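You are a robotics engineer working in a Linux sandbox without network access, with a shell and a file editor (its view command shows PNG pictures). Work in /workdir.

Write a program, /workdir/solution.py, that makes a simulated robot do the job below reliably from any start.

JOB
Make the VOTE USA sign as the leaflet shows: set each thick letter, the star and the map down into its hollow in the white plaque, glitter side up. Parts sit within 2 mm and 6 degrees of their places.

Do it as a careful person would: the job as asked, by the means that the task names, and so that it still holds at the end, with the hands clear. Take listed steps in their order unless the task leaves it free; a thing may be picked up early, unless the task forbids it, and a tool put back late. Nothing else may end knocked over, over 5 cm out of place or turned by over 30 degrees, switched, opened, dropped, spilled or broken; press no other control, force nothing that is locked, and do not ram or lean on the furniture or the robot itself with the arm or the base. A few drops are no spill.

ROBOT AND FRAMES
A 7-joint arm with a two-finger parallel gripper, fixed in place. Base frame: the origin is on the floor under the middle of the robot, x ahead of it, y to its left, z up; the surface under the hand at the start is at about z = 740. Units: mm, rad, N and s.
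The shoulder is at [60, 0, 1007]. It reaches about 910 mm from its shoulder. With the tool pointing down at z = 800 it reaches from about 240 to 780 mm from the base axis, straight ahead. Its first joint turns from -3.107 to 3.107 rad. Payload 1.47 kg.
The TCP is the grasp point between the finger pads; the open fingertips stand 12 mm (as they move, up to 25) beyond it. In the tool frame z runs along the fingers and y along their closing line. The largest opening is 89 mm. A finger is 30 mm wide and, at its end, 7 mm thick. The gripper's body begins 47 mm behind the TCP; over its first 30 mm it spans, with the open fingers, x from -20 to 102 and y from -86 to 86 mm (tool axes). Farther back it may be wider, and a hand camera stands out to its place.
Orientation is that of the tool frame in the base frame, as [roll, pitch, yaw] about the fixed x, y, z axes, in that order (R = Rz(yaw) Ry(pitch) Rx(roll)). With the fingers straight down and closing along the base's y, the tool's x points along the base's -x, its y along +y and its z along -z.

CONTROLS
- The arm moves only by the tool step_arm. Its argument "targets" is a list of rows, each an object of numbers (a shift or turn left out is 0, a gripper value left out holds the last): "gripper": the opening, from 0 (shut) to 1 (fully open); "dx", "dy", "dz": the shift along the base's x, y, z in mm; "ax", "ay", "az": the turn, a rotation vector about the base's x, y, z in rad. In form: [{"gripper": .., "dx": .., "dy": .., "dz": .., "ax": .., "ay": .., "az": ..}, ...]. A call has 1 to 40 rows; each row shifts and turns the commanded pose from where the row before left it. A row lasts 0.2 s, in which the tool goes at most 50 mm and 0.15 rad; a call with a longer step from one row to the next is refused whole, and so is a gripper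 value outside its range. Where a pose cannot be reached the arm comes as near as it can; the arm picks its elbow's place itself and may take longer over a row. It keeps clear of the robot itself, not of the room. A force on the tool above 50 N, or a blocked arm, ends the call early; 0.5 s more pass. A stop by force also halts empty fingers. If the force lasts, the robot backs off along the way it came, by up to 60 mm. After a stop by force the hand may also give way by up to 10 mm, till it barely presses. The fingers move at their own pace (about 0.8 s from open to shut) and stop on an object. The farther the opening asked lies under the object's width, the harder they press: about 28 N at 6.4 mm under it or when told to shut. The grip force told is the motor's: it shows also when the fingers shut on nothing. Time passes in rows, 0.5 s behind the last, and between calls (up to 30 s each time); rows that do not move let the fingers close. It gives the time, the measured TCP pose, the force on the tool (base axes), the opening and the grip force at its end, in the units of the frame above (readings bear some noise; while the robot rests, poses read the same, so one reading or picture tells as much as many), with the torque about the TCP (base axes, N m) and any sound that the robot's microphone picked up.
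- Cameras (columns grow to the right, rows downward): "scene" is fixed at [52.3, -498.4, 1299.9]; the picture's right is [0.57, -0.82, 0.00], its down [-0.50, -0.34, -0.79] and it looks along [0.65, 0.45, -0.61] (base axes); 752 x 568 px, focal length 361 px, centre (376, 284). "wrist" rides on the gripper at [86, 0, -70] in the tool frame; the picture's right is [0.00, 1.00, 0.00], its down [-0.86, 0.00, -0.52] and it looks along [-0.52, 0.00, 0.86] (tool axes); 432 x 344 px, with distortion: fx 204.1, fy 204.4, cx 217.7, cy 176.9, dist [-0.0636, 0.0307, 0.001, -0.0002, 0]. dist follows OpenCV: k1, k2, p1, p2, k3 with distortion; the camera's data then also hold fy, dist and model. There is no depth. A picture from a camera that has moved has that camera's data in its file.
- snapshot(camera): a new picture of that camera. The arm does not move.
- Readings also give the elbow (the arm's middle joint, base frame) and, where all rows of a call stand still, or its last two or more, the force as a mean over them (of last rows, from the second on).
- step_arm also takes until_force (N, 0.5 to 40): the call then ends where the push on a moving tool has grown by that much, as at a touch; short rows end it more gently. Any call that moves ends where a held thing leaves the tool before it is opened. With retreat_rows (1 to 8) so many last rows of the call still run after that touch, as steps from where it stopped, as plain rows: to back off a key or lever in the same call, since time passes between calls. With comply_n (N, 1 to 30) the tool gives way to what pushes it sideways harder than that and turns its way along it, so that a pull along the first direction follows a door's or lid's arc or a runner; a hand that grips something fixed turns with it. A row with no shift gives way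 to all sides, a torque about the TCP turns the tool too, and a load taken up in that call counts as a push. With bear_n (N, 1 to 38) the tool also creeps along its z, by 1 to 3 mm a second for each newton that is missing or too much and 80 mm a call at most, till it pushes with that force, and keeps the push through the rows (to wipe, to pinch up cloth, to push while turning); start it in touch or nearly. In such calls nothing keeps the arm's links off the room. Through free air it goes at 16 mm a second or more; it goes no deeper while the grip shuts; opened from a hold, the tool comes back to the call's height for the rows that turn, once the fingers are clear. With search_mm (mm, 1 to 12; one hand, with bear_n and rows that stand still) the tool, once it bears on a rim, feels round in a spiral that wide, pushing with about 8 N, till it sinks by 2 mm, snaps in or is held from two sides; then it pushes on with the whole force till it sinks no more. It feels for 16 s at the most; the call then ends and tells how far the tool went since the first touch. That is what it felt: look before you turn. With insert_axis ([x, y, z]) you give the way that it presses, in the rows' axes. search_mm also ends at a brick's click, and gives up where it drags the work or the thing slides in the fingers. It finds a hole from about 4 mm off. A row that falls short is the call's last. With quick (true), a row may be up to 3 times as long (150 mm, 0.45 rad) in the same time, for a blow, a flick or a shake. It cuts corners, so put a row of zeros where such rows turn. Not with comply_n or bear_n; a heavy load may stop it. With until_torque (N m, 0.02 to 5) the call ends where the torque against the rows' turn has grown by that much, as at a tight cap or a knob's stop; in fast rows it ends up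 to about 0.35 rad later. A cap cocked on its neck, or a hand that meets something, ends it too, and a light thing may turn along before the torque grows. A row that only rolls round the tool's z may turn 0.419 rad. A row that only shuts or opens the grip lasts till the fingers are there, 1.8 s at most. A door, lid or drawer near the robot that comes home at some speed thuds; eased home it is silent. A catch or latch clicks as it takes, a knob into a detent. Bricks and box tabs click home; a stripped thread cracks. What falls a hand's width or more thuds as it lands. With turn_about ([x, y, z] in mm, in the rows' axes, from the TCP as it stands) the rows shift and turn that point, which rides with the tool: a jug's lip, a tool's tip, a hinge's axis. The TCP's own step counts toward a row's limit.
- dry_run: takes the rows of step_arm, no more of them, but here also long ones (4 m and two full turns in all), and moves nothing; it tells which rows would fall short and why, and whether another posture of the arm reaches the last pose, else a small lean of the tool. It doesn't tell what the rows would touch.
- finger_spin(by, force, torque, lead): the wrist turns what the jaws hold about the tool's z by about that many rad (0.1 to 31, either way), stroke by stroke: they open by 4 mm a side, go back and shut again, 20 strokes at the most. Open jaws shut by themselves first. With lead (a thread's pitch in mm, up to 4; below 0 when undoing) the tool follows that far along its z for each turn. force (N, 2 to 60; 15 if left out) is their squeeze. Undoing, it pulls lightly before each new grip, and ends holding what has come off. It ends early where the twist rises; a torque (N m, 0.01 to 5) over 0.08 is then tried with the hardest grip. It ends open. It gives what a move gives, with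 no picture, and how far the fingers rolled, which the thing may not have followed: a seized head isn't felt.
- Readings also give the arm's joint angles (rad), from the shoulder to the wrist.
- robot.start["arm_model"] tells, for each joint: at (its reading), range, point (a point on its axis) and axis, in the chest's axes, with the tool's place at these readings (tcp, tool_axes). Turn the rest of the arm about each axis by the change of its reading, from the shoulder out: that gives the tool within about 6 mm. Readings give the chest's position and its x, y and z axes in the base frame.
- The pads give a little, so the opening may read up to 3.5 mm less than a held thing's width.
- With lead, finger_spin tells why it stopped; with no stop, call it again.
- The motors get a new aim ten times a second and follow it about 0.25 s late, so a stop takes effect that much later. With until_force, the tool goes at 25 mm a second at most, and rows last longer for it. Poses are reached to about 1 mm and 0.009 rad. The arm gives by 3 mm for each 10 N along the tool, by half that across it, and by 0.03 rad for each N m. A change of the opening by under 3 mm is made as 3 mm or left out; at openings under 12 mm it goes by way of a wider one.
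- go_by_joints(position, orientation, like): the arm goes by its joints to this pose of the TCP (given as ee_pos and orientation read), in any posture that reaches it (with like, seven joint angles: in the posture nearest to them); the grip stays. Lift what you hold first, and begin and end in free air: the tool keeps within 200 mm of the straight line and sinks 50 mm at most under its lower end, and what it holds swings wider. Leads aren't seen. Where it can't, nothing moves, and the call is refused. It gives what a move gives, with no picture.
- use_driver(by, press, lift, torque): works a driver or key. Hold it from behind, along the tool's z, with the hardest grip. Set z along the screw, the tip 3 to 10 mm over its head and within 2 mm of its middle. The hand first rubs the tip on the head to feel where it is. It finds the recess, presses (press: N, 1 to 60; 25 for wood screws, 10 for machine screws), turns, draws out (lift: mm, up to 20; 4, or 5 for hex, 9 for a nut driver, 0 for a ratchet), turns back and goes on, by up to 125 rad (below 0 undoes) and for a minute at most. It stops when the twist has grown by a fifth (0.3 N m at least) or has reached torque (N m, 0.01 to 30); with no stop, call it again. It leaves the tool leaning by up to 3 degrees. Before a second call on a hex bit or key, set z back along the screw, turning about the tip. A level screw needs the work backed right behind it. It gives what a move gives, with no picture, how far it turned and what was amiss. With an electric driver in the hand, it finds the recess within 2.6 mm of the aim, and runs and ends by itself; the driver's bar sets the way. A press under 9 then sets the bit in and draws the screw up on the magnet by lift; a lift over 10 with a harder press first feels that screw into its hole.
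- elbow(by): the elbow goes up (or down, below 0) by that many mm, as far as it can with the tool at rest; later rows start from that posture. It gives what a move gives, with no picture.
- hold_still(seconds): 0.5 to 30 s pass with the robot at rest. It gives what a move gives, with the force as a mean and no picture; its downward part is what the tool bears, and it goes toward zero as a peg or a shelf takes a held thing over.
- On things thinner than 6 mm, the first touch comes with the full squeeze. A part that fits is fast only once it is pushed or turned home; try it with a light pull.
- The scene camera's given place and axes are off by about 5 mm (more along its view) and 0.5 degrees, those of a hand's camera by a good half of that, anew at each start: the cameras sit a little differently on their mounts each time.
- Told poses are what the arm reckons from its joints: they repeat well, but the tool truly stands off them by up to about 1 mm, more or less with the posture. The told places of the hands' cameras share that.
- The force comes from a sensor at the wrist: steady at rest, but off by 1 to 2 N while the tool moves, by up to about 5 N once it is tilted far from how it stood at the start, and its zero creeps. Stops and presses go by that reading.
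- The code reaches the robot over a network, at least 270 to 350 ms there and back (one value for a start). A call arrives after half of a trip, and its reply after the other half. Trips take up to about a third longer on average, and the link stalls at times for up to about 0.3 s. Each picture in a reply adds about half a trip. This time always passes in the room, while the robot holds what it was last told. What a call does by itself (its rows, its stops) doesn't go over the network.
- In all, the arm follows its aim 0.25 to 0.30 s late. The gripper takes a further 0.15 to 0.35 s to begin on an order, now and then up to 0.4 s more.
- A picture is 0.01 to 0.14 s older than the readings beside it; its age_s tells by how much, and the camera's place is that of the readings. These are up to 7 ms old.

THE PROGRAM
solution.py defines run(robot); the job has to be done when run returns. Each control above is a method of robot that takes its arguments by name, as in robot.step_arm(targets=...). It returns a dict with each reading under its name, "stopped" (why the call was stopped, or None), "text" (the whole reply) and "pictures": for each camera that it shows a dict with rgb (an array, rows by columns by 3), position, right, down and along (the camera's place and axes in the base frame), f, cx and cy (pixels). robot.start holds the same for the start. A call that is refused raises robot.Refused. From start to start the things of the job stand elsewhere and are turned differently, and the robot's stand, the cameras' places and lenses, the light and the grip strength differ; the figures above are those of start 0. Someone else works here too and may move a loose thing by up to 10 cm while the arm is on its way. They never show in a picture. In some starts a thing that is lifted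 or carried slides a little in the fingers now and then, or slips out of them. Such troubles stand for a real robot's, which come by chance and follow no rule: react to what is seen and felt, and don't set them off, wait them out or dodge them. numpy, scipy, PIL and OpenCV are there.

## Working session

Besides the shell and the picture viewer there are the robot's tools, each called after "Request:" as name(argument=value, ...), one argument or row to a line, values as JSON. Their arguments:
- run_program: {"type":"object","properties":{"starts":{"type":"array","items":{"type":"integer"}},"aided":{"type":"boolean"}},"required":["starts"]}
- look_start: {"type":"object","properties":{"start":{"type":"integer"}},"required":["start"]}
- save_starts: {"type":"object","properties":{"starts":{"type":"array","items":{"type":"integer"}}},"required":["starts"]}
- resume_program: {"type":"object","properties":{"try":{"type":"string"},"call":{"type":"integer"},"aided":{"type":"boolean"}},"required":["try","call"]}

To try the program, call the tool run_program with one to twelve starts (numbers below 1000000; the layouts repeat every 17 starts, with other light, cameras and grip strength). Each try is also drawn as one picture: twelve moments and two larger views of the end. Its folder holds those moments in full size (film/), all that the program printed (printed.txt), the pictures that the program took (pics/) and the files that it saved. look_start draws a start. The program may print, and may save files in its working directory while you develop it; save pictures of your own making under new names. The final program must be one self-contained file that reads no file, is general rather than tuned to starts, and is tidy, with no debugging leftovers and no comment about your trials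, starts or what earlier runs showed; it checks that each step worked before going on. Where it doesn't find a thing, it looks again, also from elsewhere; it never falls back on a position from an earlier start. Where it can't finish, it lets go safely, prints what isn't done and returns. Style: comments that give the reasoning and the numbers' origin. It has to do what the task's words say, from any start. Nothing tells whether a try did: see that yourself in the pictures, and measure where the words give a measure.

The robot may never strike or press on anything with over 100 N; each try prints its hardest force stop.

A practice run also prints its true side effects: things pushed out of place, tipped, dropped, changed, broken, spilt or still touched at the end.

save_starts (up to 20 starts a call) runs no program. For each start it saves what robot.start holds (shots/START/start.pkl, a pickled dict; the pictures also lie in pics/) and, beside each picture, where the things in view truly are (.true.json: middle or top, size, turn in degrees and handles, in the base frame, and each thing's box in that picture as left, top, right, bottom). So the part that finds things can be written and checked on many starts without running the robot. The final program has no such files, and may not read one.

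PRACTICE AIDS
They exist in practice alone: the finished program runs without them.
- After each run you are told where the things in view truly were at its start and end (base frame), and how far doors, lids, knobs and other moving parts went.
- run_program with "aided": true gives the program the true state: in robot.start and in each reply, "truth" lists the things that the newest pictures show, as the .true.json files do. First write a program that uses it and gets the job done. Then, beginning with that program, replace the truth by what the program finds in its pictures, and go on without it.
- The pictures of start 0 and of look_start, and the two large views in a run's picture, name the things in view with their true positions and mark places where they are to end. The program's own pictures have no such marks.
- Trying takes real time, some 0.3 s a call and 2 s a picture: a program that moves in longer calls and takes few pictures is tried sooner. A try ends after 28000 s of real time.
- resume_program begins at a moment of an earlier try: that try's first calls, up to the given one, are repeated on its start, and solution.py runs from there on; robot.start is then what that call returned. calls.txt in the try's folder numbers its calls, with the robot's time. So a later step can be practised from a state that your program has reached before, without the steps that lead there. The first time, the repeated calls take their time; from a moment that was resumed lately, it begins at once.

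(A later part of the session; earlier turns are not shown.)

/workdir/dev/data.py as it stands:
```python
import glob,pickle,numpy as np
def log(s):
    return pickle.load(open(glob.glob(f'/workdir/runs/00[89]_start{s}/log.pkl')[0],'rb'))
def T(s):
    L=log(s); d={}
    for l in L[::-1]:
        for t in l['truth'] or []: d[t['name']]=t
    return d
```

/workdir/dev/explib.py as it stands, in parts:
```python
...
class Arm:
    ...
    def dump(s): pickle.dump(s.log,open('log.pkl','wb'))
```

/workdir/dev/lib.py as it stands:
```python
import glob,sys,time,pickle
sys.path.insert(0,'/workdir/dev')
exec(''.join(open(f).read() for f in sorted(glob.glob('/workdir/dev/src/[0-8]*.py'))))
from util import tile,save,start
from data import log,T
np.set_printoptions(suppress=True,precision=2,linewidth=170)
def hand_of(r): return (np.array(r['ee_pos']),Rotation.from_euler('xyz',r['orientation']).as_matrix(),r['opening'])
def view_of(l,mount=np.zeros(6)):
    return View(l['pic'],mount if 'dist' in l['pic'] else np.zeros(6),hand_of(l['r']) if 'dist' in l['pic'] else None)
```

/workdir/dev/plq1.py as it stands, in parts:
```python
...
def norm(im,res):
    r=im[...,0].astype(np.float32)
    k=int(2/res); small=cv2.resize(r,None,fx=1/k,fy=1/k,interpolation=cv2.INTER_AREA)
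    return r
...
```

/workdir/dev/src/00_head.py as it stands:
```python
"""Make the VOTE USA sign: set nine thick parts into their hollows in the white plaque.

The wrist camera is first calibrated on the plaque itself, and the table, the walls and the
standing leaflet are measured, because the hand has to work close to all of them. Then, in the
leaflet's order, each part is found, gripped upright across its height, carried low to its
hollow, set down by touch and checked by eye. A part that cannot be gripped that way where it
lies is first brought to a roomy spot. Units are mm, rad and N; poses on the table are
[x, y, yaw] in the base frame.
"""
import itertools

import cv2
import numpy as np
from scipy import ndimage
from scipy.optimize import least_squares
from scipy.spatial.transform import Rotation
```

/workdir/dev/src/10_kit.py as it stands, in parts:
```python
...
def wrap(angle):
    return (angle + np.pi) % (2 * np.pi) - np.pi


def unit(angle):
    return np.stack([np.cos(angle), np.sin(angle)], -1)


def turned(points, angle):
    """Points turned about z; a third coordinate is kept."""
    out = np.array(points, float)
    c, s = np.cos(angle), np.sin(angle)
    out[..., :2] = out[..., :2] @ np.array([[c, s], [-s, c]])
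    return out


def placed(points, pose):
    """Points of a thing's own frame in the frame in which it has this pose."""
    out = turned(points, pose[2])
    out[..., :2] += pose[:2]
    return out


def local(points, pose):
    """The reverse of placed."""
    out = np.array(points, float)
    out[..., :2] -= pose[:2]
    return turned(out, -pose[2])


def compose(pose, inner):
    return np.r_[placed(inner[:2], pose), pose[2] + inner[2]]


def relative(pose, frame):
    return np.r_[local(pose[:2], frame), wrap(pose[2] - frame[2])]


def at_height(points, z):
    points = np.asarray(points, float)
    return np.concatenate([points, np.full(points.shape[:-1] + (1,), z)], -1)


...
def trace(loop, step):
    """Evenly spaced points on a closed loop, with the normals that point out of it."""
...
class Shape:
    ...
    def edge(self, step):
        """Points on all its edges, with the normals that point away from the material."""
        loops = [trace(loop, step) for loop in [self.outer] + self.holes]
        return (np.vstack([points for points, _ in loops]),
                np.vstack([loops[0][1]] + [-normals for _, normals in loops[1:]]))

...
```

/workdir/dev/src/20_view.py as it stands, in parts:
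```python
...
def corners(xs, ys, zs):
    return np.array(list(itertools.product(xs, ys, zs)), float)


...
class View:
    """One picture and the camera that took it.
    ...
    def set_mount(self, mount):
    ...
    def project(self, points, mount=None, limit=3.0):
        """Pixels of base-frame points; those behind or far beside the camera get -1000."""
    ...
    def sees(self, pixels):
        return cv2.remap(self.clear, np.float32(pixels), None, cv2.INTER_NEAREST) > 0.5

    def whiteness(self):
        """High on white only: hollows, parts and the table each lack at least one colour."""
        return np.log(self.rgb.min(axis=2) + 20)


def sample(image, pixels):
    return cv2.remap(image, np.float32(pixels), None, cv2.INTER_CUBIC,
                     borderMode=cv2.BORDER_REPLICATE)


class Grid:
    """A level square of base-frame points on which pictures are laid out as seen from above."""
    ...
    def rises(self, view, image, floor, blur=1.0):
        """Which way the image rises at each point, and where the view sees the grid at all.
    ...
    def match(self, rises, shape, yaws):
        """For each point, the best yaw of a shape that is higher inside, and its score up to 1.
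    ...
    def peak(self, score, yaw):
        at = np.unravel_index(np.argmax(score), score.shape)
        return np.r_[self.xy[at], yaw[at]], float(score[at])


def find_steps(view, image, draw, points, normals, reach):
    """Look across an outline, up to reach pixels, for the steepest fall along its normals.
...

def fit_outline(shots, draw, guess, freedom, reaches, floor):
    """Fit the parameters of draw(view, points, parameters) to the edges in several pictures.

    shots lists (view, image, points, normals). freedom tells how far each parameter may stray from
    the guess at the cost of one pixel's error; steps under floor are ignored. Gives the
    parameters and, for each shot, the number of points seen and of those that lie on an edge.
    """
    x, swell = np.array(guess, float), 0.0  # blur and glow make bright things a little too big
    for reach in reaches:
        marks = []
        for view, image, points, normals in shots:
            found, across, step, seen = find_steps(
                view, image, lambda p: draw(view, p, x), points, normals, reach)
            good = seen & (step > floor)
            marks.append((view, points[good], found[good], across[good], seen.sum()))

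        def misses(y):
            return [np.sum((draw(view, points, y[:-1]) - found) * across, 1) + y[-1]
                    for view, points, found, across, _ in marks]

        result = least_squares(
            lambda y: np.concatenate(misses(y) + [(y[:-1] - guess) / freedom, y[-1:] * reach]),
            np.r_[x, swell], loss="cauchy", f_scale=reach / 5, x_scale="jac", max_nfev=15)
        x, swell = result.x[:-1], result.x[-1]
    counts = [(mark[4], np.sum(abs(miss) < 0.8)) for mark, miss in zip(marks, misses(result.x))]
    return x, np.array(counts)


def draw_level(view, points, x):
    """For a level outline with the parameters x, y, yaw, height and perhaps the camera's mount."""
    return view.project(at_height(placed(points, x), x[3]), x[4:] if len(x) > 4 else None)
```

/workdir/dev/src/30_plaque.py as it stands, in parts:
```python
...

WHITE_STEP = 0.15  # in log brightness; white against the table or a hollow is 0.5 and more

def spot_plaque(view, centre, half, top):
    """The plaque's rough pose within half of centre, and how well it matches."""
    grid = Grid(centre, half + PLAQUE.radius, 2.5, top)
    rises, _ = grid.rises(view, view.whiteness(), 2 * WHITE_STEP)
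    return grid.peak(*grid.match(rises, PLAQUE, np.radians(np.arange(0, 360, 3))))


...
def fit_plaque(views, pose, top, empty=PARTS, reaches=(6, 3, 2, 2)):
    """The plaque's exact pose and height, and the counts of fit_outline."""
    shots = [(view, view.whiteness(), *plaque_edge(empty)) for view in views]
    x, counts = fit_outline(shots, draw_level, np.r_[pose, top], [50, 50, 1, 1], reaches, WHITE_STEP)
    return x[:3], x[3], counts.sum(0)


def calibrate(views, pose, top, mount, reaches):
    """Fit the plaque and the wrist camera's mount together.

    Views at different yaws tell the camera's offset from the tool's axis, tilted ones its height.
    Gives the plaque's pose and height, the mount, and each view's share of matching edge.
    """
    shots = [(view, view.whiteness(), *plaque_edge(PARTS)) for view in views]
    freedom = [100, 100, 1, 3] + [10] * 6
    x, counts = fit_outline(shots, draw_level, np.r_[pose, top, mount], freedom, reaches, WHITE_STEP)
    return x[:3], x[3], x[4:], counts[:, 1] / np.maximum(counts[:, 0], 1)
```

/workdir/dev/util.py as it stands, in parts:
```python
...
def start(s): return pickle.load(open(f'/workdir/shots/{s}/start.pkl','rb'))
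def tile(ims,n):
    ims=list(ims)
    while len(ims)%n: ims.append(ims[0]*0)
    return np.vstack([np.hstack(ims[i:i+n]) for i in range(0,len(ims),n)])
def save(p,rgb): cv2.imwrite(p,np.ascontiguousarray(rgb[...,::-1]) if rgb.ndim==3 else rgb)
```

```bash
cd /workdir/dev; python3 - <<'E'
s=open('src/20_view.py').read()
a=s.index('def fit_outline'); b=s.index('def draw_level')
s=s[:a]+'''def fit_outline(shots, draw, guess, freedom, reaches, floor):
    """Fit the parameters of draw(view, points, parameters) to the edges in several pictures.

    shots lists (view, image, points, normals). freedom tells how far each parameter may stray from
    the guess at the cost of one pixel's error; steps under floor are ignored. Gives the
    parameters and, for each shot, the number of points seen and of those that lie on an edge.
    """
    # One more parameter takes up the pixels by which blur and glow swell a bright thing.
    prior, stiffness = np.r_[guess, 0.0], 1 / np.r_[freedom, 0.3] ** 2
    x = prior.copy()
    for reach in reaches:
        marks = []
        for view, image, points, normals in shots:
            found, across, step, seen = find_steps(
                view, image, lambda p: draw(view, p, x[:-1]), points, normals, reach)
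            good = seen & (step > floor)
            marks.append((view, points[good], found[good], across[good], seen.sum()))

        def misses(y):
            return [np.sum((draw(view, points, y[:-1]) - found) * across, 1) + y[-1]
                    for view, points, found, across, _ in marks]

        miss = np.concatenate(misses(x))
        slopes = np.stack([np.concatenate(misses(x + 1e-3 * nudge)) - miss
                           for nudge in np.eye(len(x))], 1) / 1e-3
        change = np.zeros(len(x))
        for _ in range(6):  # Gauss-Newton with Cauchy weights, which let wrong edges fade
            weighted = slopes.T / (1 + ((miss + slopes @ change) * 5 / reach) ** 2)
            change = -np.linalg.solve(weighted @ slopes + np.diag(stiffness),
                                      weighted @ miss + stiffness * (x - prior))
        x = x + change
    counts = [(mark[4], np.sum(abs(miss) < 0.8)) for mark, miss in zip(marks, misses(x))]
    return x[:-1], np.array(counts)


'''+s[b:]
open('src/20_view.py','w').write(s)
s=open('src/00_head.py').read().replace('from scipy.optimize import least_squares\n','');open('src/00_head.py','w').write(s)
s=open('src/30_plaque.py').read()
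s=s.replace("freedom = [100, 100, 1, 3] + [10] * 6","freedom = [100, 100, 1, 0.01] + [2] * 3 + [0.3] * 3")
open('src/30_plaque.py','w').write(s)
E
cat > t1.py <<'E'
from lib import *
out={}
for s in range(17):
    st=start(s); t=T(s)['sign plaque']; tp=np.r_[t['centre'][:2],np.radians(t['yaw'])]
    t1=time.time(); L=log(s); V=[view_of(l) for l in L[1:11]]
    sp=[spot_plaque(v,tp,30,758) for v in V[:5]]
    pose=np.r_[np.mean([p[:2] for p,_ in sp],0),sp[0][0][2]]
    pose,top,mount,sh=calibrate(V[:5],pose,757.6,np.zeros(6),(8,5,3,2))
    m1=mount
    pose,top,mount,sh=calibrate([V[i] for i in (0,1,2,3,4,5,7,9)],pose,top,mount,(5,3,2,2))
    for v in V: v.set_mount(mount)
    d=np.array([np.r_[(f:=fit_plaque([v],pose,top))[0][:2]-pose[:2],f[1]-top] for v in V])
    print(s,'%.1fs'%(time.time()-t1),pose[:2]-tp[:2],m1,mount,sh.min().round(2),abs(d[[0,1,2,3,4,5,7,9]]).max(0),d[6],d[8])
    out[s]=(pose,top,mount,m1)
pickle.dump(out,open('cal.pkl','wb'))
E
python3 t1.py
```

```text
0 1.7s [-0.43  0.81] [-0.46  1.01 -2.25  0.17 -0.21 -0.12] [-0.    0.65 -1.87  0.08 -0.41 -0.26] 0.92 [0.21 0.26 0.7 ] [-0.06  0.28  0.16] [ 0.13 -0.39  0.08]
1 1.6s [0.2  2.13] [-1.65  0.32 -2.64  0.02 -0.18 -0.09] [-1.66  0.39 -1.46  0.28 -0.16 -0.09] 0.76 [0.32 0.38 1.61] [-0.57  0.45  0.66] [ 0.64 -0.91  0.45]
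2 1.6s [-0.33  0.73] [ 2.15  0.66 -2.7   0.02  0.12  0.05] [ 1.88  0.2  -1.73 -0.02  0.24  0.08] 0.82 [0.34 0.35 1.07] [-0.54  0.53  0.12] [ 0.48 -0.27  0.59]
3 1.6s [ 0.01 -0.67] [-0.42  1.71  1.63 -0.29 -0.05 -0.02] [-0.42  1.18  2.44 -0.37 -0.06 -0.03] 0.89 [0.16 0.21 1.12] [-0.59  0.36 -0.14] [ 0.73 -0.29  0.19]
4 1.6s [-0.07  0.66] [ 0.07  0.53 -7.54  0.01  0.04  0.02] [ 0.21  0.41 -6.58  0.14 -0.02 -0.02] 0.87 [0.35 0.27 1.31] [ 0.57 -0.89  0.26] [-0.56  0.47  0.21]
5 1.6s [0.25 0.13] [ 1.22 -0.45 -6.13  0.61  0.24  0.13] [ 0.85 -0.66 -5.96  0.58  0.57 -0.3 ] 0.98 [0.47 0.54 0.57] [ 0.27 -0.23 -0.08] [-0.04 -0.07 -0.25]
6 1.7s [0.35 0.53] [-1.64  0.53 -1.92 -0.15 -0.29 -0.16] [-1.5  -0.89 -1.53 -0.77 -0.36 -0.22] 0.9 [0.26 0.21 0.83] [-0.21  0.76 -0.16] [ 0.53 -0.58 -0.45]
7 1.6s [-0.46  0.36] [-1.27  1.13  1.18  0.34  0.01  0.02] [-0.68  1.84  1.84  0.83 -0.26 -0.15] 0.95 [0.29 0.25 1.08] [-0.35  0.05 -0.11] [ 0.58 -0.33  0.12]
8 1.6s [-0.51 -0.22] [ 1.76  0.46  6.72 -0.09  0.18  0.09] [ 1.49 -0.35  8.13 -0.21  0.29  0.16] 0.82 [0.42 0.22 1.45] [-0.35  0.44  0.16] [ 0.81 -0.44  0.63]
9 1.6s [-0.26 -0.66] [ 3.96 -2.86 -4.02  0.41 -0.04 -0.08] [ 5.01 -2.16 -2.8   0.99 -0.51 -0.37] 0.92 [0.16 0.3  1.27] [-0.74  0.29 -0.45] [ 0.69  0.05 -0.36]
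10 1.6s [ 0.36 -0.88] [ 0.42  2.9  -4.1   0.11 -0.08 -0.06] [ 0.61  2.68 -3.57  0.13 -0.16 -0.11] 0.92 [0.28 0.28 0.88] [-0.3   0.28  0.02] [0.03 0.02 0.19]
11 1.6s [0.33 0.05] [ 0.06 -1.32 -1.35  0.16  0.21  0.12] [-0.46 -1.18 -0.65  0.37  0.44  0.29] 0.92 [0.42 0.2  0.87] [ 0.43 -0.37  0.  ] [-0.39  0.54  0.5 ]
12 1.6s [0.97 0.12] [-1.73  0.38  4.96 -0.07 -0.25 -0.13] [-1.31  0.09  5.9  -0.02 -0.43 -0.24] 0.88 [0.22 0.18 1.09] [-0.11 -0.69  0.38] [-0.19  0.76  0.44]
13 1.6s [-0.44  1.24] [ 0.34 -1.27 -5.07 -0.12  0.08  0.04] [ 0.31 -2.59 -4.7  -0.69  0.08  0.04] 0.88 [0.28 0.45 0.97] [ 0.49 -0.63 -0.39] [-0.9   0.17  0.34]
14 1.7s [ 0.15 -0.26] [-0.84  1.33  1.84 -0.34 -0.07 -0.03] [-0.19  0.22  2.29 -0.79 -0.37 -0.22] 0.94 [0.26 0.18 0.95] [-0.1  -0.43  0.07] [0.05 0.44 0.03]
15 1.6s [-0.28 -0.38] [ 1.8  -2.39 -1.52  0.45  0.41  0.24] [ 0.32 -1.65 -0.52  1.02  1.08  0.67] 0.94 [0.25 0.26 0.99] [-0.19  0.71  0.31] [ 0.63 -0.43  0.12]
16 1.6s [-0.33  0.42] [ 4.66 -3.17 -3.13  0.31  0.28  0.12] [ 4.11 -2.67 -1.58  0.87  0.5   0.27] 0.81 [0.32 0.32 1.56] [-0.37  0.28  0.24] [ 0.6  -0.34  0.44]
```

```bash
cd /workdir/dev; cat > t1b.py <<'E'
from lib import *
cal=pickle.load(open('cal.pkl','rb'))
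F={'log':View.whiteness,'red':lambda v:v.rgb[...,0]/np.percentile(v.rgb[...,0],97),'min':lambda v:v.rgb.min(2)/np.percentile(v.rgb.min(2),97),'lum':lambda v:(g:=v.rgb@np.float32([.3,.59,.11]))/np.percentile(g,97),
 'lin':lambda v:(v.rgb[...,0]/np.percentile(v.rgb[...,0],97))**2}
for k,f in F.items():
    View.whiteness=f; D=[]
    for s in range(17):
        L=log(s); V=[view_of(l) for l in L[1:11]]; pose,top,mount,_=cal[s]
        pose,top,mount,sh=calibrate([V[i] for i in (0,1,2,3,4,5,7,9)],pose,top,mount,(3,2,2))
        for v in V: v.set_mount(mount)
        D.append([np.r_[np.linalg.norm((f:=fit_plaque([v],pose,top,reaches=(3,2,2)))[0][:2]-pose[:2]),f[1]-top,f[2][1]/f[2][0]] for v in V])
    D=np.array(D); print(k,'xy',D[...,0].mean(0),'z',D[...,1].mean(0),'sd',D[...,1].std(0),D[...,2].mean().round(3))
E
python3 t1b.py
```

```text
log xy [0.22 0.18 0.17 0.21 0.26 0.17 0.62 0.14 0.65 0.19] z [-0.75 -0.69 -0.68 -0.35 -0.6   0.19  0.06  0.21  0.19  0.15] sd [0.46 0.62 0.29 0.54 0.31 0.23 0.26 0.18 0.31 0.17] 0.946
red xy [0.17 0.15 0.15 0.19 0.21 0.16 0.4  0.14 0.43 0.17] z [-0.25 -0.23 -0.21 -0.06 -0.21  0.11 -0.01  0.07  0.04  0.06] sd [0.25 0.31 0.15 0.29 0.26 0.19 0.2  0.1  0.21 0.12] 0.988
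min xy [0.17 0.15 0.15 0.19 0.21 0.15 0.4  0.15 0.44 0.17] z [-0.28 -0.27 -0.26 -0.09 -0.24  0.12  0.    0.08  0.06  0.08] sd [0.26 0.32 0.18 0.29 0.26 0.19 0.21 0.1  0.22 0.13] 0.988
lum xy [0.17 0.15 0.15 0.19 0.2  0.16 0.39 0.14 0.42 0.17] z [-0.22 -0.21 -0.19 -0.04 -0.18  0.11 -0.01  0.06  0.04  0.06] sd [0.25 0.3  0.15 0.29 0.25 0.19 0.2  0.1  0.21 0.12] 0.989
lin xy [0.16 0.14 0.15 0.2  0.18 0.16 0.29 0.17 0.33 0.16] z [ 0.01 -0.02 -0.03  0.02  0.01  0.1  -0.03  0.02  0.02  0.05] sd [0.21 0.16 0.11 0.2  0.22 0.19 0.2  0.1  0.19 0.1 ] 0.992
```

```bash
cd /workdir/dev; python3 - <<'E'
s=open('src/20_view.py').read()
s=s.replace('''        return np.log(self.rgb.min(axis=2) + 20)
''','''        return np.log(self.rgb.min(axis=2) + 20)

    def light(self):
        """Linear red, 1 on white. The lens blurs linear light, so edges lie true only in that."""
        return (self.rgb[..., 0] / max(np.percentile(self.rgb[..., 0], 97), 1)) ** 2
''')
open('src/20_view.py','w').write(s)
s=open('src/30_plaque.py').read()
s=s.replace("(view, view.whiteness(), *","(view, view.light(), *").replace("WHITE_STEP = 0.15  # in log brightness; white against the table or a hollow is 0.5 and more","WHITE_STEP = 0.1  # the least step that counts as an edge of something white").replace("2 * WHITE_STEP","3 * WHITE_STEP")
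open('src/30_plaque.py','w').write(s)
E
python3 t1.py | cut -c1-150 | tail -4
cat > t2.py <<'E'
from lib import *
cal=pickle.load(open('cal.pkl','rb'))
ims=[]
for s in (1,2,3,5,12,13):
    L=log(s); pose,top,mount,m1=cal[s]; V=[view_of(l,m1) for l in L[1:6]]
    g=Grid(pose,650,3,top-18); E=0;n=0; A=[]
    for v in V:
        e=0
        for c in range(3):
            r,seen=g.rises(v,np.log(v.rgb[...,c]+20),.1); z=r[...,0]+1j*r[...,1]; e=e+z*z/3
        E=E+e; n=n+seen
        im=sample(v.rgb,v.project(g.points)); im[~seen]=np.nan; A.append(im)
    ims.append(np.nan_to_num(np.nanmedian(A,0)).astype(np.uint8)[::-1])
    ims.append(np.repeat(np.clip(abs(E)/(n+1)*330,0,255).astype(np.uint8)[::-1,:,None],3,2))
save('a.png',tile(ims,4))
E
python3 t2.py 2>/dev/null
```

```text
13 1.7s [-0.6   1.24] [ 0.24 -1.67 -3.51  0.02  0.13  0.07] [ 0.23 -2.76 -3.78 -0.57  0.12  0.09] 0.94 [0.3  0.32 0.19] [ 0.18 -0.42 -0.48] [-0.63 -0.
14 1.6s [ 0.05 -0.18] [-0.81  0.92  3.24 -0.23 -0.07 -0.04] [-0.19  0.05  3.08 -0.69 -0.36 -0.2 ] 0.98 [0.22 0.12 0.24] [-0.1  -0.1  -0.09] [0.02 0.08
15 1.6s [-0.41 -0.41] [ 1.75 -2.57  0.1   0.7   0.43  0.26] [ 0.32 -1.81  0.32  1.13  1.08  0.69] 0.98 [0.13 0.17 0.16] [0.04 0.39 0.27] [ 0.43 -0.15 
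16 1.6s [-0.54  0.31] [ 4.57 -3.48 -0.57  0.68  0.32  0.15] [ 4.04 -2.77 -0.26  1.1   0.56  0.3 ] 0.97 [0.15 0.23 0.36] [ 0.05 -0.03 -0.01] [ 0.21 -0.
```

View /workdir/dev/a.png

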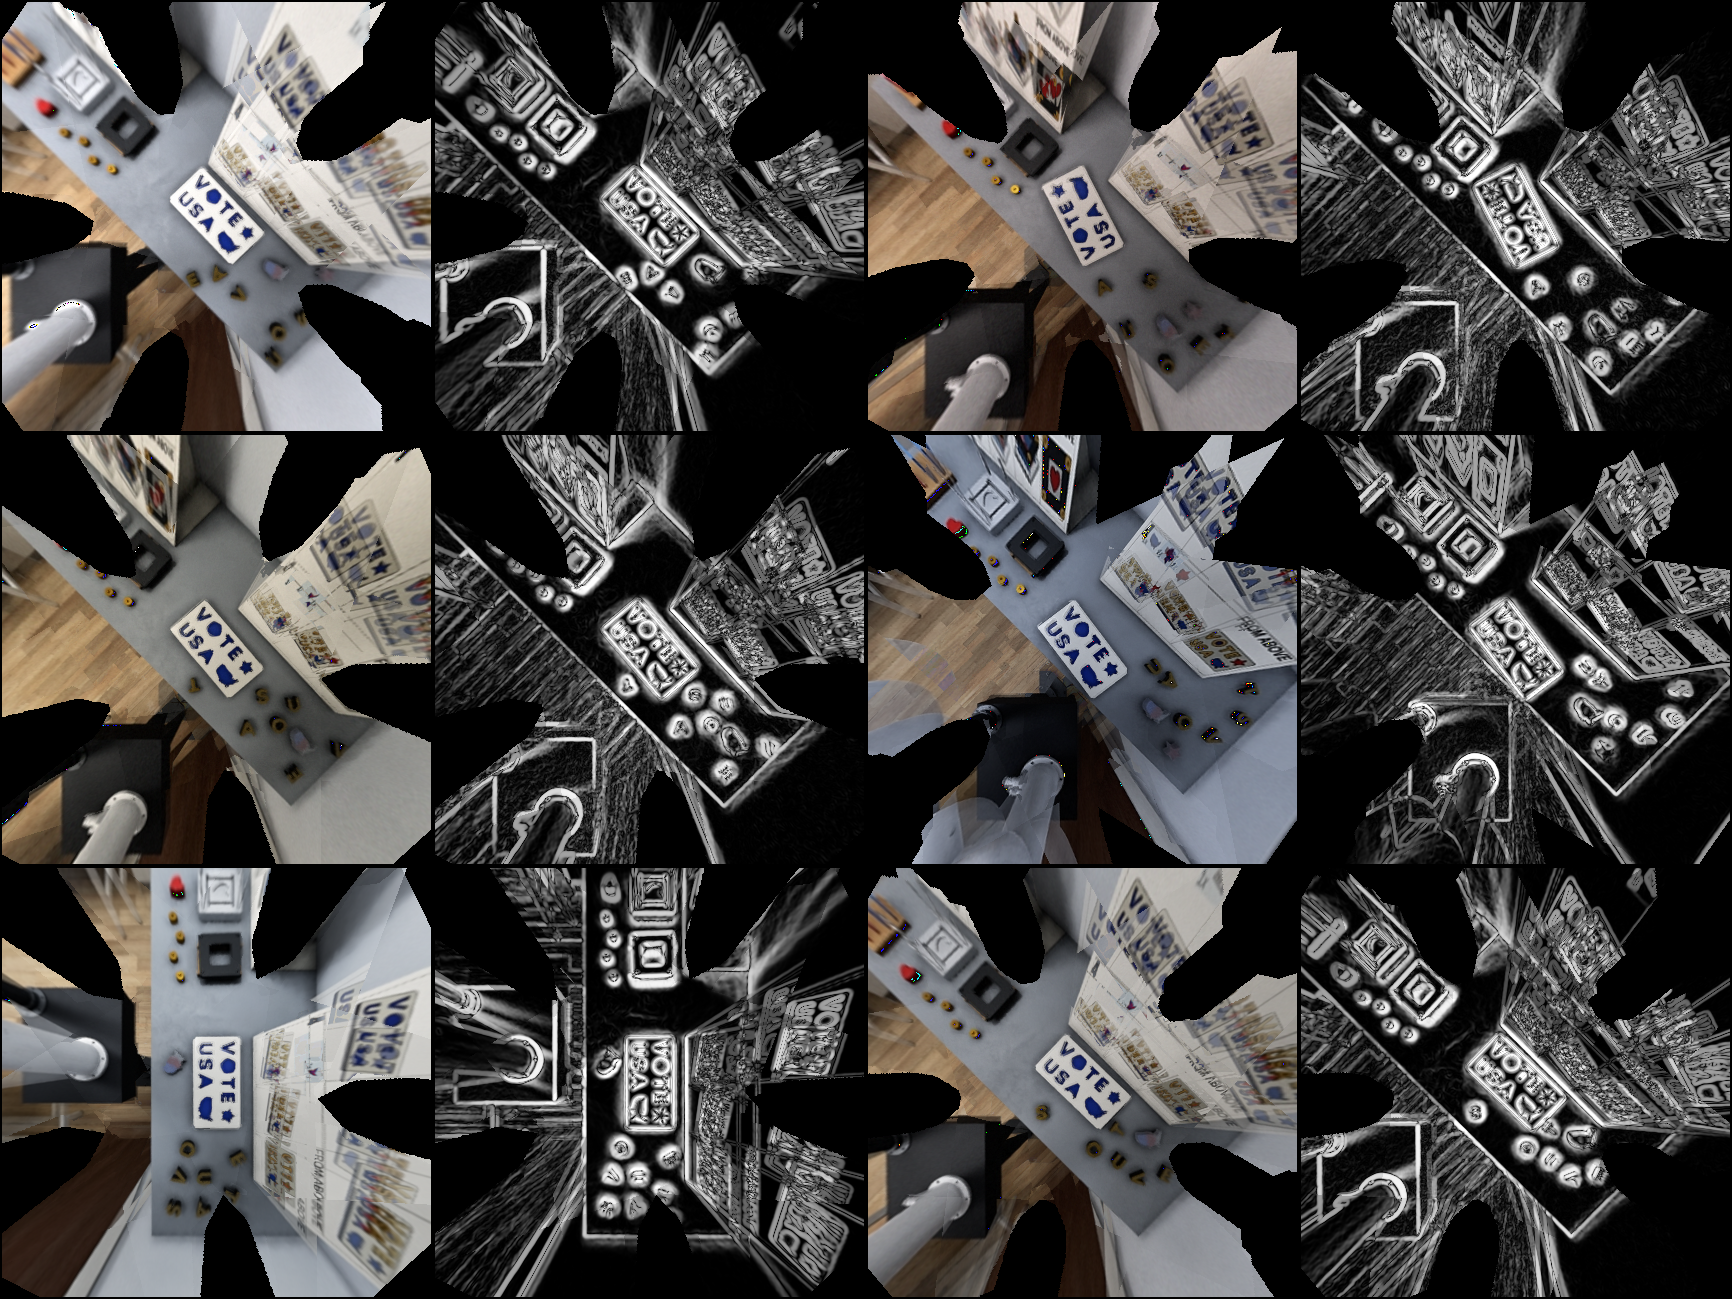

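```bash
cd /workdir/dev; cat > src/40_room.py <<'E'

# ---------------------------------------------------------------- the room
# Things are told in the table's frame: its origin is the front right corner, u runs to the right
# along the front edge and v to the back.

SHOULDER = np.array([60.0, 0.0, 1007.0])
TABLE_DEPTH = 500.0
WALL_GAP = 20.0  # between the table's end and the side wall
LEAFLET_SIZE = (420.0, 297.0)  # an A3 sheet ...
LEAFLET_LEAN = np.radians(27)  # ... on a stand that leans back


def line_votes(views, centre, z):
    """Points of the table's plane with the edges seen there, as complex numbers of twice their
    angle. An edge that lies in the plane falls on the same points in all views; others smear."""
    grid = Grid(centre, 750, 3, z)
    votes, count = 0, 0.5
    for view in views:
        for colour in range(3):
            rises, seen = grid.rises(view, np.log(view.rgb[..., colour] + 20), 0.1)
            votes = votes + (rises[..., 0] + 1j * rises[..., 1]) ** 2
            count = count + seen
    votes = votes / count
    return grid.xy[abs(votes) > 0.15], votes[abs(votes) > 0.15]


def best_line(xy, votes, angle, low, high):
    """The offset, between low and high, of the longest edge with this normal; and its length."""
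    agree = np.maximum((votes * np.exp(-2j * angle)).real, 0) ** 2 * 9  # each point is 9 mm2
    length, bounds = np.histogram(xy @ unit(angle), np.arange(low, max(high, low + 9)), weights=agree)
    length = ndimage.gaussian_filter1d(length, 2.5, mode="constant")
    return bounds[np.argmax(length)] + 0.5, length.max()


def find_front(views, plaque, z):
    """The table's front edge, the longest line between the robot and the plaque, as a frame whose
    origin is abreast of the plaque; None if there is no such line."""
    xy, votes = line_votes(views, plaque, z)

    def line(yaw):
        back = unit(yaw + np.pi / 2)
        return best_line(xy, votes, yaw + np.pi / 2, max(SHOULDER[:2] @ back, plaque[:2] @ back - 450),
                         plaque[:2] @ back - 20)

    yaw = np.arctan2(*(plaque[:2] - SHOULDER[:2])[::-1]) - np.pi / 2
    for spread, step in ((75, 0.5), (0.6, 0.1)):
        yaw = max(yaw + np.radians(np.arange(-spread, spread, step)), key=lambda a: line(a)[1])
    offset, length = line(yaw)
    return np.r_[turned([plaque[:2] @ unit(yaw), offset], yaw), yaw] if length > 250 else None


def find_end(views, front, plaque, z):
    """The table's frame, from the longest crosswise line right of the plaque; or None."""
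    xy, votes = line_votes(views, placed([300, 200], front), z)
    depth = local(xy, front)[:, 1]
    on_table = (depth > 0) & (depth < 300)
    origin = front[:2] @ unit(front[2])
    beyond = placed(PLAQUE_RIM, plaque) @ unit(front[2])
    offset, length = best_line(xy[on_table], votes[on_table], front[2], beyond.max() + 25, origin + 900)
    return compose(front, [offset - origin, 0, 0]) if length > 80 else None


def leaning(points):
    """Points of the leaflet's face in the frame of the middle of its bottom edge."""
    up = points[..., 1]
    return np.stack([points[..., 0], up * np.sin(LEAFLET_LEAN), up * np.cos(LEAFLET_LEAN)], -1)


def find_leaflet(views, table, z):
    """The pose of the leaflet's bottom edge, from where its white face is outlined; or None."""
    width, height = LEAFLET_SIZE
    face = np.array([[-width / 2, 0], [width / 2, 0], [width / 2, height], [-width / 2, height]])
    points, normals = trace(face, 25)
    lower = points[:, 1] < height / 2  # higher up it stands against the pale wall
    points, normals = points[lower], normals[lower]
    probes = leaning(np.stack([points - 5 * normals, points + 5 * normals])) + [0, 0, z]
    spots = placed(corners(np.arange(-750, -200, 5), np.arange(150, 420, 5), [0]), table)
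    best, best_score = None, 0.25
    for yaw in table[2] + np.radians(np.arange(-6, 6.1, 2)):
        inside, outside = turned(probes, yaw)[:, None] + spots[:, None]
        total, count = 0, 20
        for view in views:
            image, a, b = view.whiteness(), view.project(inside), view.project(outside)
            seen = view.sees(a) & view.sees(b)
            total = total + np.sum(np.tanh((sample(image, a) - sample(image, b)) / 0.3) * seen, 1)
            count = count + seen.sum(1)
        score = total / count
        if score.max() > best_score:
            best, best_score = np.r_[spots[np.argmax(score), :2], yaw], score.max()
    if best is None:
        return None
    shots = [(view, view.light(), points, normals) for view in views]
    return fit_outline(shots, lambda view, p, x: view.project(placed(leaning(p), x) + [0, 0, z]),
                       best, [5, 5, 0.03], (4, 2), WHITE_STEP)[0]

E
cat > t3.py <<'E'
from lib import *
cal=pickle.load(open('cal.pkl','rb')); out={}
for s in range(17):
    L=log(s); pose,top,mount,m1=cal[s]; V=[view_of(l,m1) for l in L[1:6]]; t0=time.time()
    z=top-18; fr=find_front(V,pose,z); tb=find_end(V,fr,pose,z); t1=time.time()
    lf=find_leaflet(V,tb,z) if tb is not None else None
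    t=T(s)['sign leaflet']; tl=compose(np.r_[t['centre'][:2],np.radians(t['yaw'])],[0,-96.5,0])
    print(s,'%.1f %.1f'%(t1-t0,time.time()-t1),np.degrees(fr[2]).round(1),tb,None if lf is None else (relative(lf,tl)*[1,1,57.3],relative(lf,tb)*[1,1,57.3]),relative(pose,tb)*[1,1,57.3] if tb is not None else None)
    out[s]=(tb,lf)
pickle.dump(out,open('room.pkl','wb'))
E
python3 t3.py
```

```text
0 1.4 0.8 -44.9 [ 586.88 -161.21   -0.78] (array([-1.69,  1.23, -0.19]), array([-374.83,  299.86,   -0.24])) [-466.8   199.5    -7.24]
1 1.4 0.0 -44.8 None None None
2 1.4 0.8 -44.9 [626.08 -57.98  -0.78] (array([-0.68,  1.91, -0.17]), array([-392.01,  301.91,   -0.26])) [-580.43  173.5   162.13]
3 1.4 0.9 -45.1 [551.33  15.12  -0.79] (array([0.85, 1.05, 0.15]), array([-321.15,  297.07,   -1.79])) [-490.61  172.5    -4.46]
4 1.4 0.9 -45.0 [481.73 -56.55  -0.79] (array([-1.09,  1.49, -0.52]), array([-453.46,  285.18,   -1.5 ])) [-462.54  196.5     0.04]
5 1.4 0.0 -58.1 None None None
6 1.4 0.9 -45.2 [ 691.72 -126.57   -0.79] (array([-0.02,  2.66, -0.15]), array([-374.6 ,  301.47,    0.05])) [-537.59  141.5    82.08]
7 1.4 0.9 -44.7 [ 588.85 -160.25   -0.78] (array([-2.23,  1.88,  0.1 ]), array([-374.65,  300.26,   -0.22])) [-498.69  216.5    -0.19]
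8 1.4 0.8 -44.7 [ 589.93 -160.21   -0.78] (array([-0.48,  2.14,  0.58]), array([-430.21,  284.6 ,    0.24])) [-573.58  169.75 -174.36]
9 1.4 0.8 -44.8 [ 696.94 -127.89   -0.78] (array([-0.78,  2.7 ,  0.3 ]), array([-343.53,  301.47,    1.06])) [-512.96  184.5    14.05]
10 1.4 0.9 -44.9 [554.51 -56.47  -0.78] (array([0.37, 2.38, 0.11]), array([-375.87,  299.79,   -0.01])) [-455.51  193.5    -0.01]
11 1.4 0.0 -44.7 None None None
12 1.5 0.0 -89.9 None None None
13 1.5 0.9 -44.7 [ 625.18 -124.4    -0.78] (array([-0.91,  2.95,  0.1 ]), array([-386.74,  303.61,   -0.15])) [-446.24  210.5     0.74]
14 1.5 0.9 -90.1 [ 250.03 -479.35   -1.57] (array([0.77, 2.46, 0.27]), array([-379.15,  299.59,   -1.67])) [-470.34  170.56   -2.98]
15 1.5 0.0 -44.9 None None None
16 1.5 0.9 -45.0 [551.83 -57.32  -0.79] (array([-1.02,  1.53, -0.  ]), array([-367.67,  296.8 ,    0.05])) [-457.65  169.5   -18.65]
```

```bash
cd /workdir/dev; cat > t4.py <<'E'
from lib import *
cal=pickle.load(open('cal.pkl','rb'))
def pname(n): return n.split()[1].upper() if 'letter' in n else n.split()[2]
P={p.name:p for p in PARTS}
def tpose(t):
    p=np.r_[t['centre'][:2],np.radians(t['yaw'])]
    return compose(p,[0,-2.25,0]) if 'star' in t['name'] else p
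lg=lambda x,c=20:np.log(x+c)
FE={'chroma':lambda r,g,b:lg((r+g)/2)-lg(b),
 'chroma+.5r':lambda r,g,b:lg((r+g)/2)-lg(b)+.5*lg(r),
 'chroma+.25r':lambda r,g,b:lg((r+g)/2)-lg(b)+.25*lg(r),
 'r':lambda r,g,b:lg(r),'lum':lambda r,g,b:lg((r+g+b)/3),'2r-g':lambda r,g,b:2*lg(r)-lg(g)}
if __name__=='__main__':
  res={}
  for s in range(0,17):
    L=log(s); pose,top,mount,m1=cal[s]
    for l in L[1:11]:
        v=view_of(l,mount)
        for t in l['truth']:
            if not t['name'].startswith('thick'): continue
            p=P[pname(t['name'])]; tp=tpose(t); d=np.r_[tp[:2],top-2]-v.position
            sl=np.degrees(np.arctan2(np.hypot(*d[:2]),-d[2]))
            if sl>42 or not v.sees(v.project(at_height(placed(p.outer,tp),top-2))[None]).all(): continue
            g=Grid(tp,50,1.,top-2)
            for k,f in FE.items():
                if p.gold!=k.startswith('chroma') and not (p.gold and k=='r'): continue
                r,_=g.rises(v,f(*v.rgb.transpose(2,0,1)),.08)
                sc={q.name:g.peak(*g.match(r,q,np.arange(0,2*np.pi/q.symmetry,np.radians(6)))) for q in ([p] if not p.gold else [q for q in PARTS if q.gold])}
                ok=np.linalg.norm(sc[p.name][0][:2]-tp[:2])<4
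                res.setdefault(('gold' if p.gold else p.name,k),[]).append((sl,sc[p.name][1]*ok,max([x[1] for n,x in sc.items() if n!=p.name]+[0])))
  for k,r in sorted(res.items()):
    r=np.array(r)
    for lo,hi in ((0,30),(30,42)):
        q=r[(r[:,0]>=lo)&(r[:,0]<hi)]
        if len(q): print(k,lo,len(q),'true',np.percentile(q[:,1],[0,10,50]),'false',np.percentile(q[:,2],[50,100]),'margin',np.percentile(q[:,1]-q[:,2],[0,10,50]))
E
time python3 t4.py
```

```text
('gold', 'chroma') 0 59 true [0.   0.   0.88] false [0.72 0.83] margin [-0.76 -0.53  0.16]
('gold', 'chroma') 30 151 true [0.   0.   0.83] false [0.66 0.82] margin [-0.77 -0.59  0.15]
('gold', 'chroma+.25r') 0 59 true [0.   0.82 0.91] false [0.73 0.83] margin [-0.75  0.04  0.19]
('gold', 'chroma+.25r') 30 151 true [0.   0.79 0.89] false [0.71 0.83] margin [-0.76  0.    0.19]
('gold', 'chroma+.5r') 0 59 true [0.73 0.86 0.92] false [0.73 0.84] margin [0.02 0.05 0.21]
('gold', 'chroma+.5r') 30 151 true [0.   0.8  0.91] false [0.72 0.84] margin [-0.63  0.01  0.2 ]
('gold', 'r') 0 59 true [0.   0.43 0.57] false [0.45 0.69] margin [-0.35 -0.02  0.09]
('gold', 'r') 30 151 true [0.   0.   0.47] false [0.47 0.73] margin [-0.52 -0.41  0.01]
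('map', '2r-g') 0 12 true [0.52 0.53 0.69] false [0. 0.] margin [0.52 0.53 0.69]
('map', '2r-g') 30 14 true [0.46 0.53 0.71] false [0. 0.] margin [0.46 0.53 0.71]
('map', 'lum') 0 12 true [0.49 0.52 0.72] false [0. 0.] margin [0.49 0.52 0.72]
('map', 'lum') 30 14 true [0.42 0.56 0.7 ] false [0. 0.] margin [0.42 0.56 0.7 ]
('map', 'r') 0 12 true [0.49 0.51 0.68] false [0. 0.] margin [0.49 0.51 0.68]
('map', 'r') 30 14 true [0.42 0.52 0.7 ] false [0. 0.] margin [0.42 0.52 0.7 ]
('star', '2r-g') 30 5 true [0.41 0.48 0.66] false [0. 0.] margin [0.41 0.48 0.66]
('star', 'lum') 30 5 true [0.   0.14 0.54] false [0. 0.] margin [0.   0.14 0.54]
('star', 'r') 30 5 true [0.   0.18 0.6 ] false [0. 0.] margin [0.   0.18 0.6 ]
real	4m39.249s
user	4m38.105s
sys	0m0.123s
```

```bash
cd /workdir/dev; cat > t5.py <<'E'
from lib import *
cal=pickle.load(open('cal.pkl','rb'))
for s in (5,12,1):
    L=log(s); pose,top,mount,m1=cal[s]; V=[view_of(l,m1) for l in L[1:6]]
    xy,votes=line_votes(V,pose,top-18)
    for yaw in (-45,-58.1,-90):
        b=unit(np.radians(yaw+90)); print(s,yaw,pose[:2]@b,SHOULDER[:2]@b,best_line(xy,votes,np.radians(yaw+90),0,pose[:2]@b-20))
    print(T(s)['sign leaflet'])
E
python3 t5.py
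```

```text
5 -45 393.3983107748079 42.42640687119285 (np.float64(301.5), np.float64(328.71774231414935))
5 -58.1 351.11670465799494 50.93830125774849 (np.float64(283.5), np.float64(354.29448864936916))
5 -90 178.2043751694275 60.0 (np.float64(55.5), np.float64(199.9261366438226))
{'name': 'sign leaflet', 'centre': [447.0, 509.0, 873.0], 'size': [420.0, 193.0, 265.0], 'yaw': -44.0, 'tilt': 0, 'foot_top_z': [740.0, 1005.0]}
12 -45 267.3260361187764 42.42640687119285 (np.float64(98.5), np.float64(90.04658310550141))
12 -58.1 343.00570512926265 50.93830125774849 (np.float64(300.5), np.float64(89.00528567299588))
12 -90 446.83763739707643 60.0 (np.float64(251.5), np.float64(454.7858787544185))
{'name': 'sign leaflet', 'centre': [651.0, -145.0, 873.0], 'size': [420.0, 193.0, 265.0], 'yaw': -90.0, 'tilt': 0, 'foot_top_z': [740.0, 1005.0]}
1 -45 559.2694609911443 42.42640687119285 (np.float64(350.5), np.float64(461.5364469402555))
1 -58.1 571.8044437312803 50.93830125774849 (np.float64(506.5), np.float64(164.85084502808974))
1 -90 479.97683436294784 60.0 (np.float64(161.5), np.float64(252.57546966938418))
{'name': 'sign leaflet', 'centre': [672.0, 382.0, 873.0], 'size': [420.0, 193.0, 265.0], 'yaw': -45.0, 'tilt': 0, 'foot_top_z': [740.0, 1005.0]}
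```

```bash
cd /workdir/dev; python3 - <<'E'
s=open('src/40_room.py').read()
s=s.replace('''def line_votes(views, centre, z):
    """Points of the table's plane with the edges seen there, as complex numbers of twice their
    angle. An edge that lies in the plane falls on the same points in all views; others smear."""
''','''def line_votes(views, centre, plaque, z):
    """Points of the table's plane, away from the plaque, and the edges seen there as complex numbers
    of twice their angle. An edge in the plane falls on the same points in all views; others smear."""
''')
s=s.replace('''    return grid.xy[abs(votes) > 0.15], votes[abs(votes) > 0.15]
''','''    keep = (abs(votes) > 0.3) & (abs(local(grid.xy, plaque)) > PLAQUE_RIM.max(0) + 25).any(-1)
    return grid.xy[keep], votes[keep]
''')
s=s.replace("    agree = np.maximum((votes * np.exp(-2j * angle)).real, 0) ** 2 * 9  # each point is 9 mm2\n","    agree = (abs(wrap(np.angle(votes) - 2 * angle)) < 0.3) * 9.0  # each point stands for 9 mm2\n")
s=s.replace("line_votes(views, plaque, z)","line_votes(views, plaque, plaque, z)").replace("front), z)","front), plaque, z)")
s=s.replace("np.log(view.rgb[..., colour] + 20), 0.1)","np.log(view.rgb[..., colour] + 20), 0.08)")
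open('src/40_room.py','w').write(s)
E
cat > t5.py <<'E'
from lib import *
cal=pickle.load(open('cal.pkl','rb'))
for s in range(17):
    L=log(s); pose,top,mount,m1=cal[s]; V=[view_of(l,m1) for l in L[1:6]]
    xy,votes=line_votes(V,pose,pose,top-18); ty=-90 if s in (12,14) else -45
    o=[]
    for yaw in np.arange(-150,30,.5):
        b=unit(np.radians(yaw+90)); o.append((yaw,*best_line(xy,votes,np.radians(yaw+90),max(SHOULDER[:2]@b,pose[:2]@b-450),pose[:2]@b-20)))
    o=np.array(o); m=abs(o[:,0]-ty)<4
    print(s,o[m][np.argmax(o[m,2])],o[~m][np.argmax(o[~m,2])])
E
python3 t5.py
```

```text
0 [ -45.    301.58 1145.  ] [-113.    172.73  523.25]
1 [ -44.5   351.71 1036.2 ] [-113.    234.73  460.79]
2 [ -45.    402.83 1062.47] [-65.5  451.1  531.45]
3 [ -45.    403.06 1066.11] [-65.5  419.1  560.39]
4 [ -45.    301.79 1011.56] [-88.   162.46 562.25]
5 [-45.   300.93 596.85] [-54.5  275.35 536.87]
6 [-45.5  400.78 851.32] [-100.5   224.5   491.78]
7 [ -44.5   301.92 1086.94] [-76.   408.72 517.62]
8 [ -44.5   302.55 1025.87] [-100.5   125.5   687.62]
9 [ -45.    400.22 1070.98] [-124.    153.24  471.6 ]
10 [-45.   350.21 962.8 ] [-109.5   140.06  593.02]
11 [ -45.    300.83 1018.71] [ 11.    29.05 513.89]
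12 [ -90.    252.5  1055.64] [-27.5   73.2  512.55]
13 [ -44.5   353.36 1051.99] [-109.    225.23  494.98]
14 [-90.   252.5  974.81] [-120.    330.46  567.49]
15 [ -44.5   400.2  1006.53] [-130.5    75.12  539.99]
16 [ -45.    351.06 1128.83] [-73.5  386.03 601.43]
```

```bash
cd /workdir/dev; python3 - <<'E'
s=open('src/40_room.py').read()
a=s.index('def best_line'); b=s.index('def find_front')
s=s[:a]+'''def best_line(xy, votes, angle, low, high):
    """The longest table edge with this normal between two offsets: its offset and its length.

    The normal points onto the table, which is bare, so other edges just beyond count against it.
    """
    agree = abs(wrap(np.angle(votes) - 2 * angle)) < 0.3
    bins = np.arange(low, max(high, low + 1) + 21)
    length, busy = (ndimage.gaussian_filter1d(np.histogram(chosen @ unit(angle), bins)[0] * 9.0, 2.5)
                    for chosen in (xy[agree], xy))  # each point stands for 9 mm2
    length = length[:-20] - 0.5 * busy[20:]
    return bins[np.argmax(length)] + 0.5, length.max()


'''+s[b:]
s=s.replace('''    origin = front[:2] @ unit(front[2])
    beyond = placed(PLAQUE_RIM, plaque) @ unit(front[2])
    offset, length = best_line(xy[on_table], votes[on_table], front[2], beyond.max() + 25, origin + 900)
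    return compose(front, [offset - origin, 0, 0]) if length > 80 else None
''','''    left = front[2] + np.pi
    origin, nearest = front[:2] @ unit(left), np.min(placed(PLAQUE_RIM, plaque) @ unit(left))
    offset, length = best_line(xy[on_table], votes[on_table], left, origin - 900, nearest - 25)
    return compose(front, [origin - offset, 0, 0]) if length > 80 else None
''')
open('src/40_room.py','w').write(s)
E
python3 t5.py | paste - - ; python3 t3.py | cut -c1-60 | paste - -
```

```text
0 [ -45.    301.58 1077.68] [-70.5  432.06 318.54]	1 [-44.5  351.71 943.44] [-71.5  506.34 329.6 ]
2 [-45.   402.83 961.74] [-98.5  172.84 228.99]	3 [ -45.    403.06 1021.22] [-69.5  453.7  312.64]
4 [-45.   300.79 946.16] [-86.5  186.39 284.57]	5 [-45.   300.93 575.93] [-54.5  276.35 296.98]
6 [-45.5  400.78 802.6 ] [-69.   466.38 294.77]	7 [-44.5  301.92 985.27] [-76.5  411.84 259.42]
8 [-44.5  302.55 964.65] [-100.5   126.5   354.71]	9 [-45.   400.22 982.67] [-69.   535.94 341.31]
10 [-45.   350.21 871.97] [-76.   397.72 290.45]	11 [-45.   300.83 928.35] [-75.5  495.01 276.74]
12 [ -90.    252.5  1044.68] [-115.5   385.66  389.61]	13 [ -44.5   353.36 1032.28] [-73.5  499.46 299.14]
14 [-90.   252.5  891.87] [-114.5   357.1   412.03]	15 [-44.5 400.2 938.4] [-71.5  547.81 331.56]
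16 [ -45.    351.06 1065.95] [-70.   431.88 295.82]	
0 1.3 0.9 -44.9 [ 587.38 -160.28   -0.78] (array([-1.7 ,  1.	1 1.3 0.9 -44.8 [ 660.65 -159.31   -0.78] (array([-1.88,  3.
2 1.5 0.9 -45.1 [626.39 -59.74  -0.79] (array([-0.76,  1.87,	3 1.4 0.9 -45.1 [553.37  14.49  -0.79] (array([0.78, 1.  , 0
4 1.3 0.9 -45.0 [481.7  -55.11  -0.79] (array([-1.11,  1.49,	5 1.3 0.8 -45.2 [480.73 -56.48  -0.79] (array([-0.28,  1.89,
6 1.3 0.8 -45.2 [ 692.35 -127.21   -0.79] (array([ 0.01,  2.	7 1.3 0.8 -44.7 [ 589.42 -159.4    -0.78] (array([-2.22,  1.
8 1.3 0.8 -44.8 [ 590.48 -160.54   -0.78] (array([-0.46,  2.	9 1.2 0.8 -44.7 [ 698.88 -127.15   -0.78] (array([-0.75,  2.
10 1.3 0.8 -44.9 [555.21 -55.75  -0.78] (array([0.39, 2.41, 	11 1.3 0.8 -44.8 [ 626.17 -197.54   -0.78] (array([1.37, 2.0
12 1.2 0.8 -89.9 [ 253.59 -530.68   -1.57] (array([-0.37,  2	13 1.2 0.8 -44.7 [ 624.64 -122.46   -0.78] (array([-1.  ,  2
14 1.2 0.8 -90.0 [ 252.87 -478.81   -1.57] (array([0.72, 2.4	15 1.2 0.8 -44.9 [ 695.73 -128.15   -0.78] (array([0.56, 0.7
16 1.2 0.8 -44.8 [553.98 -54.38  -0.78] (array([-1.09,  1.55	
```

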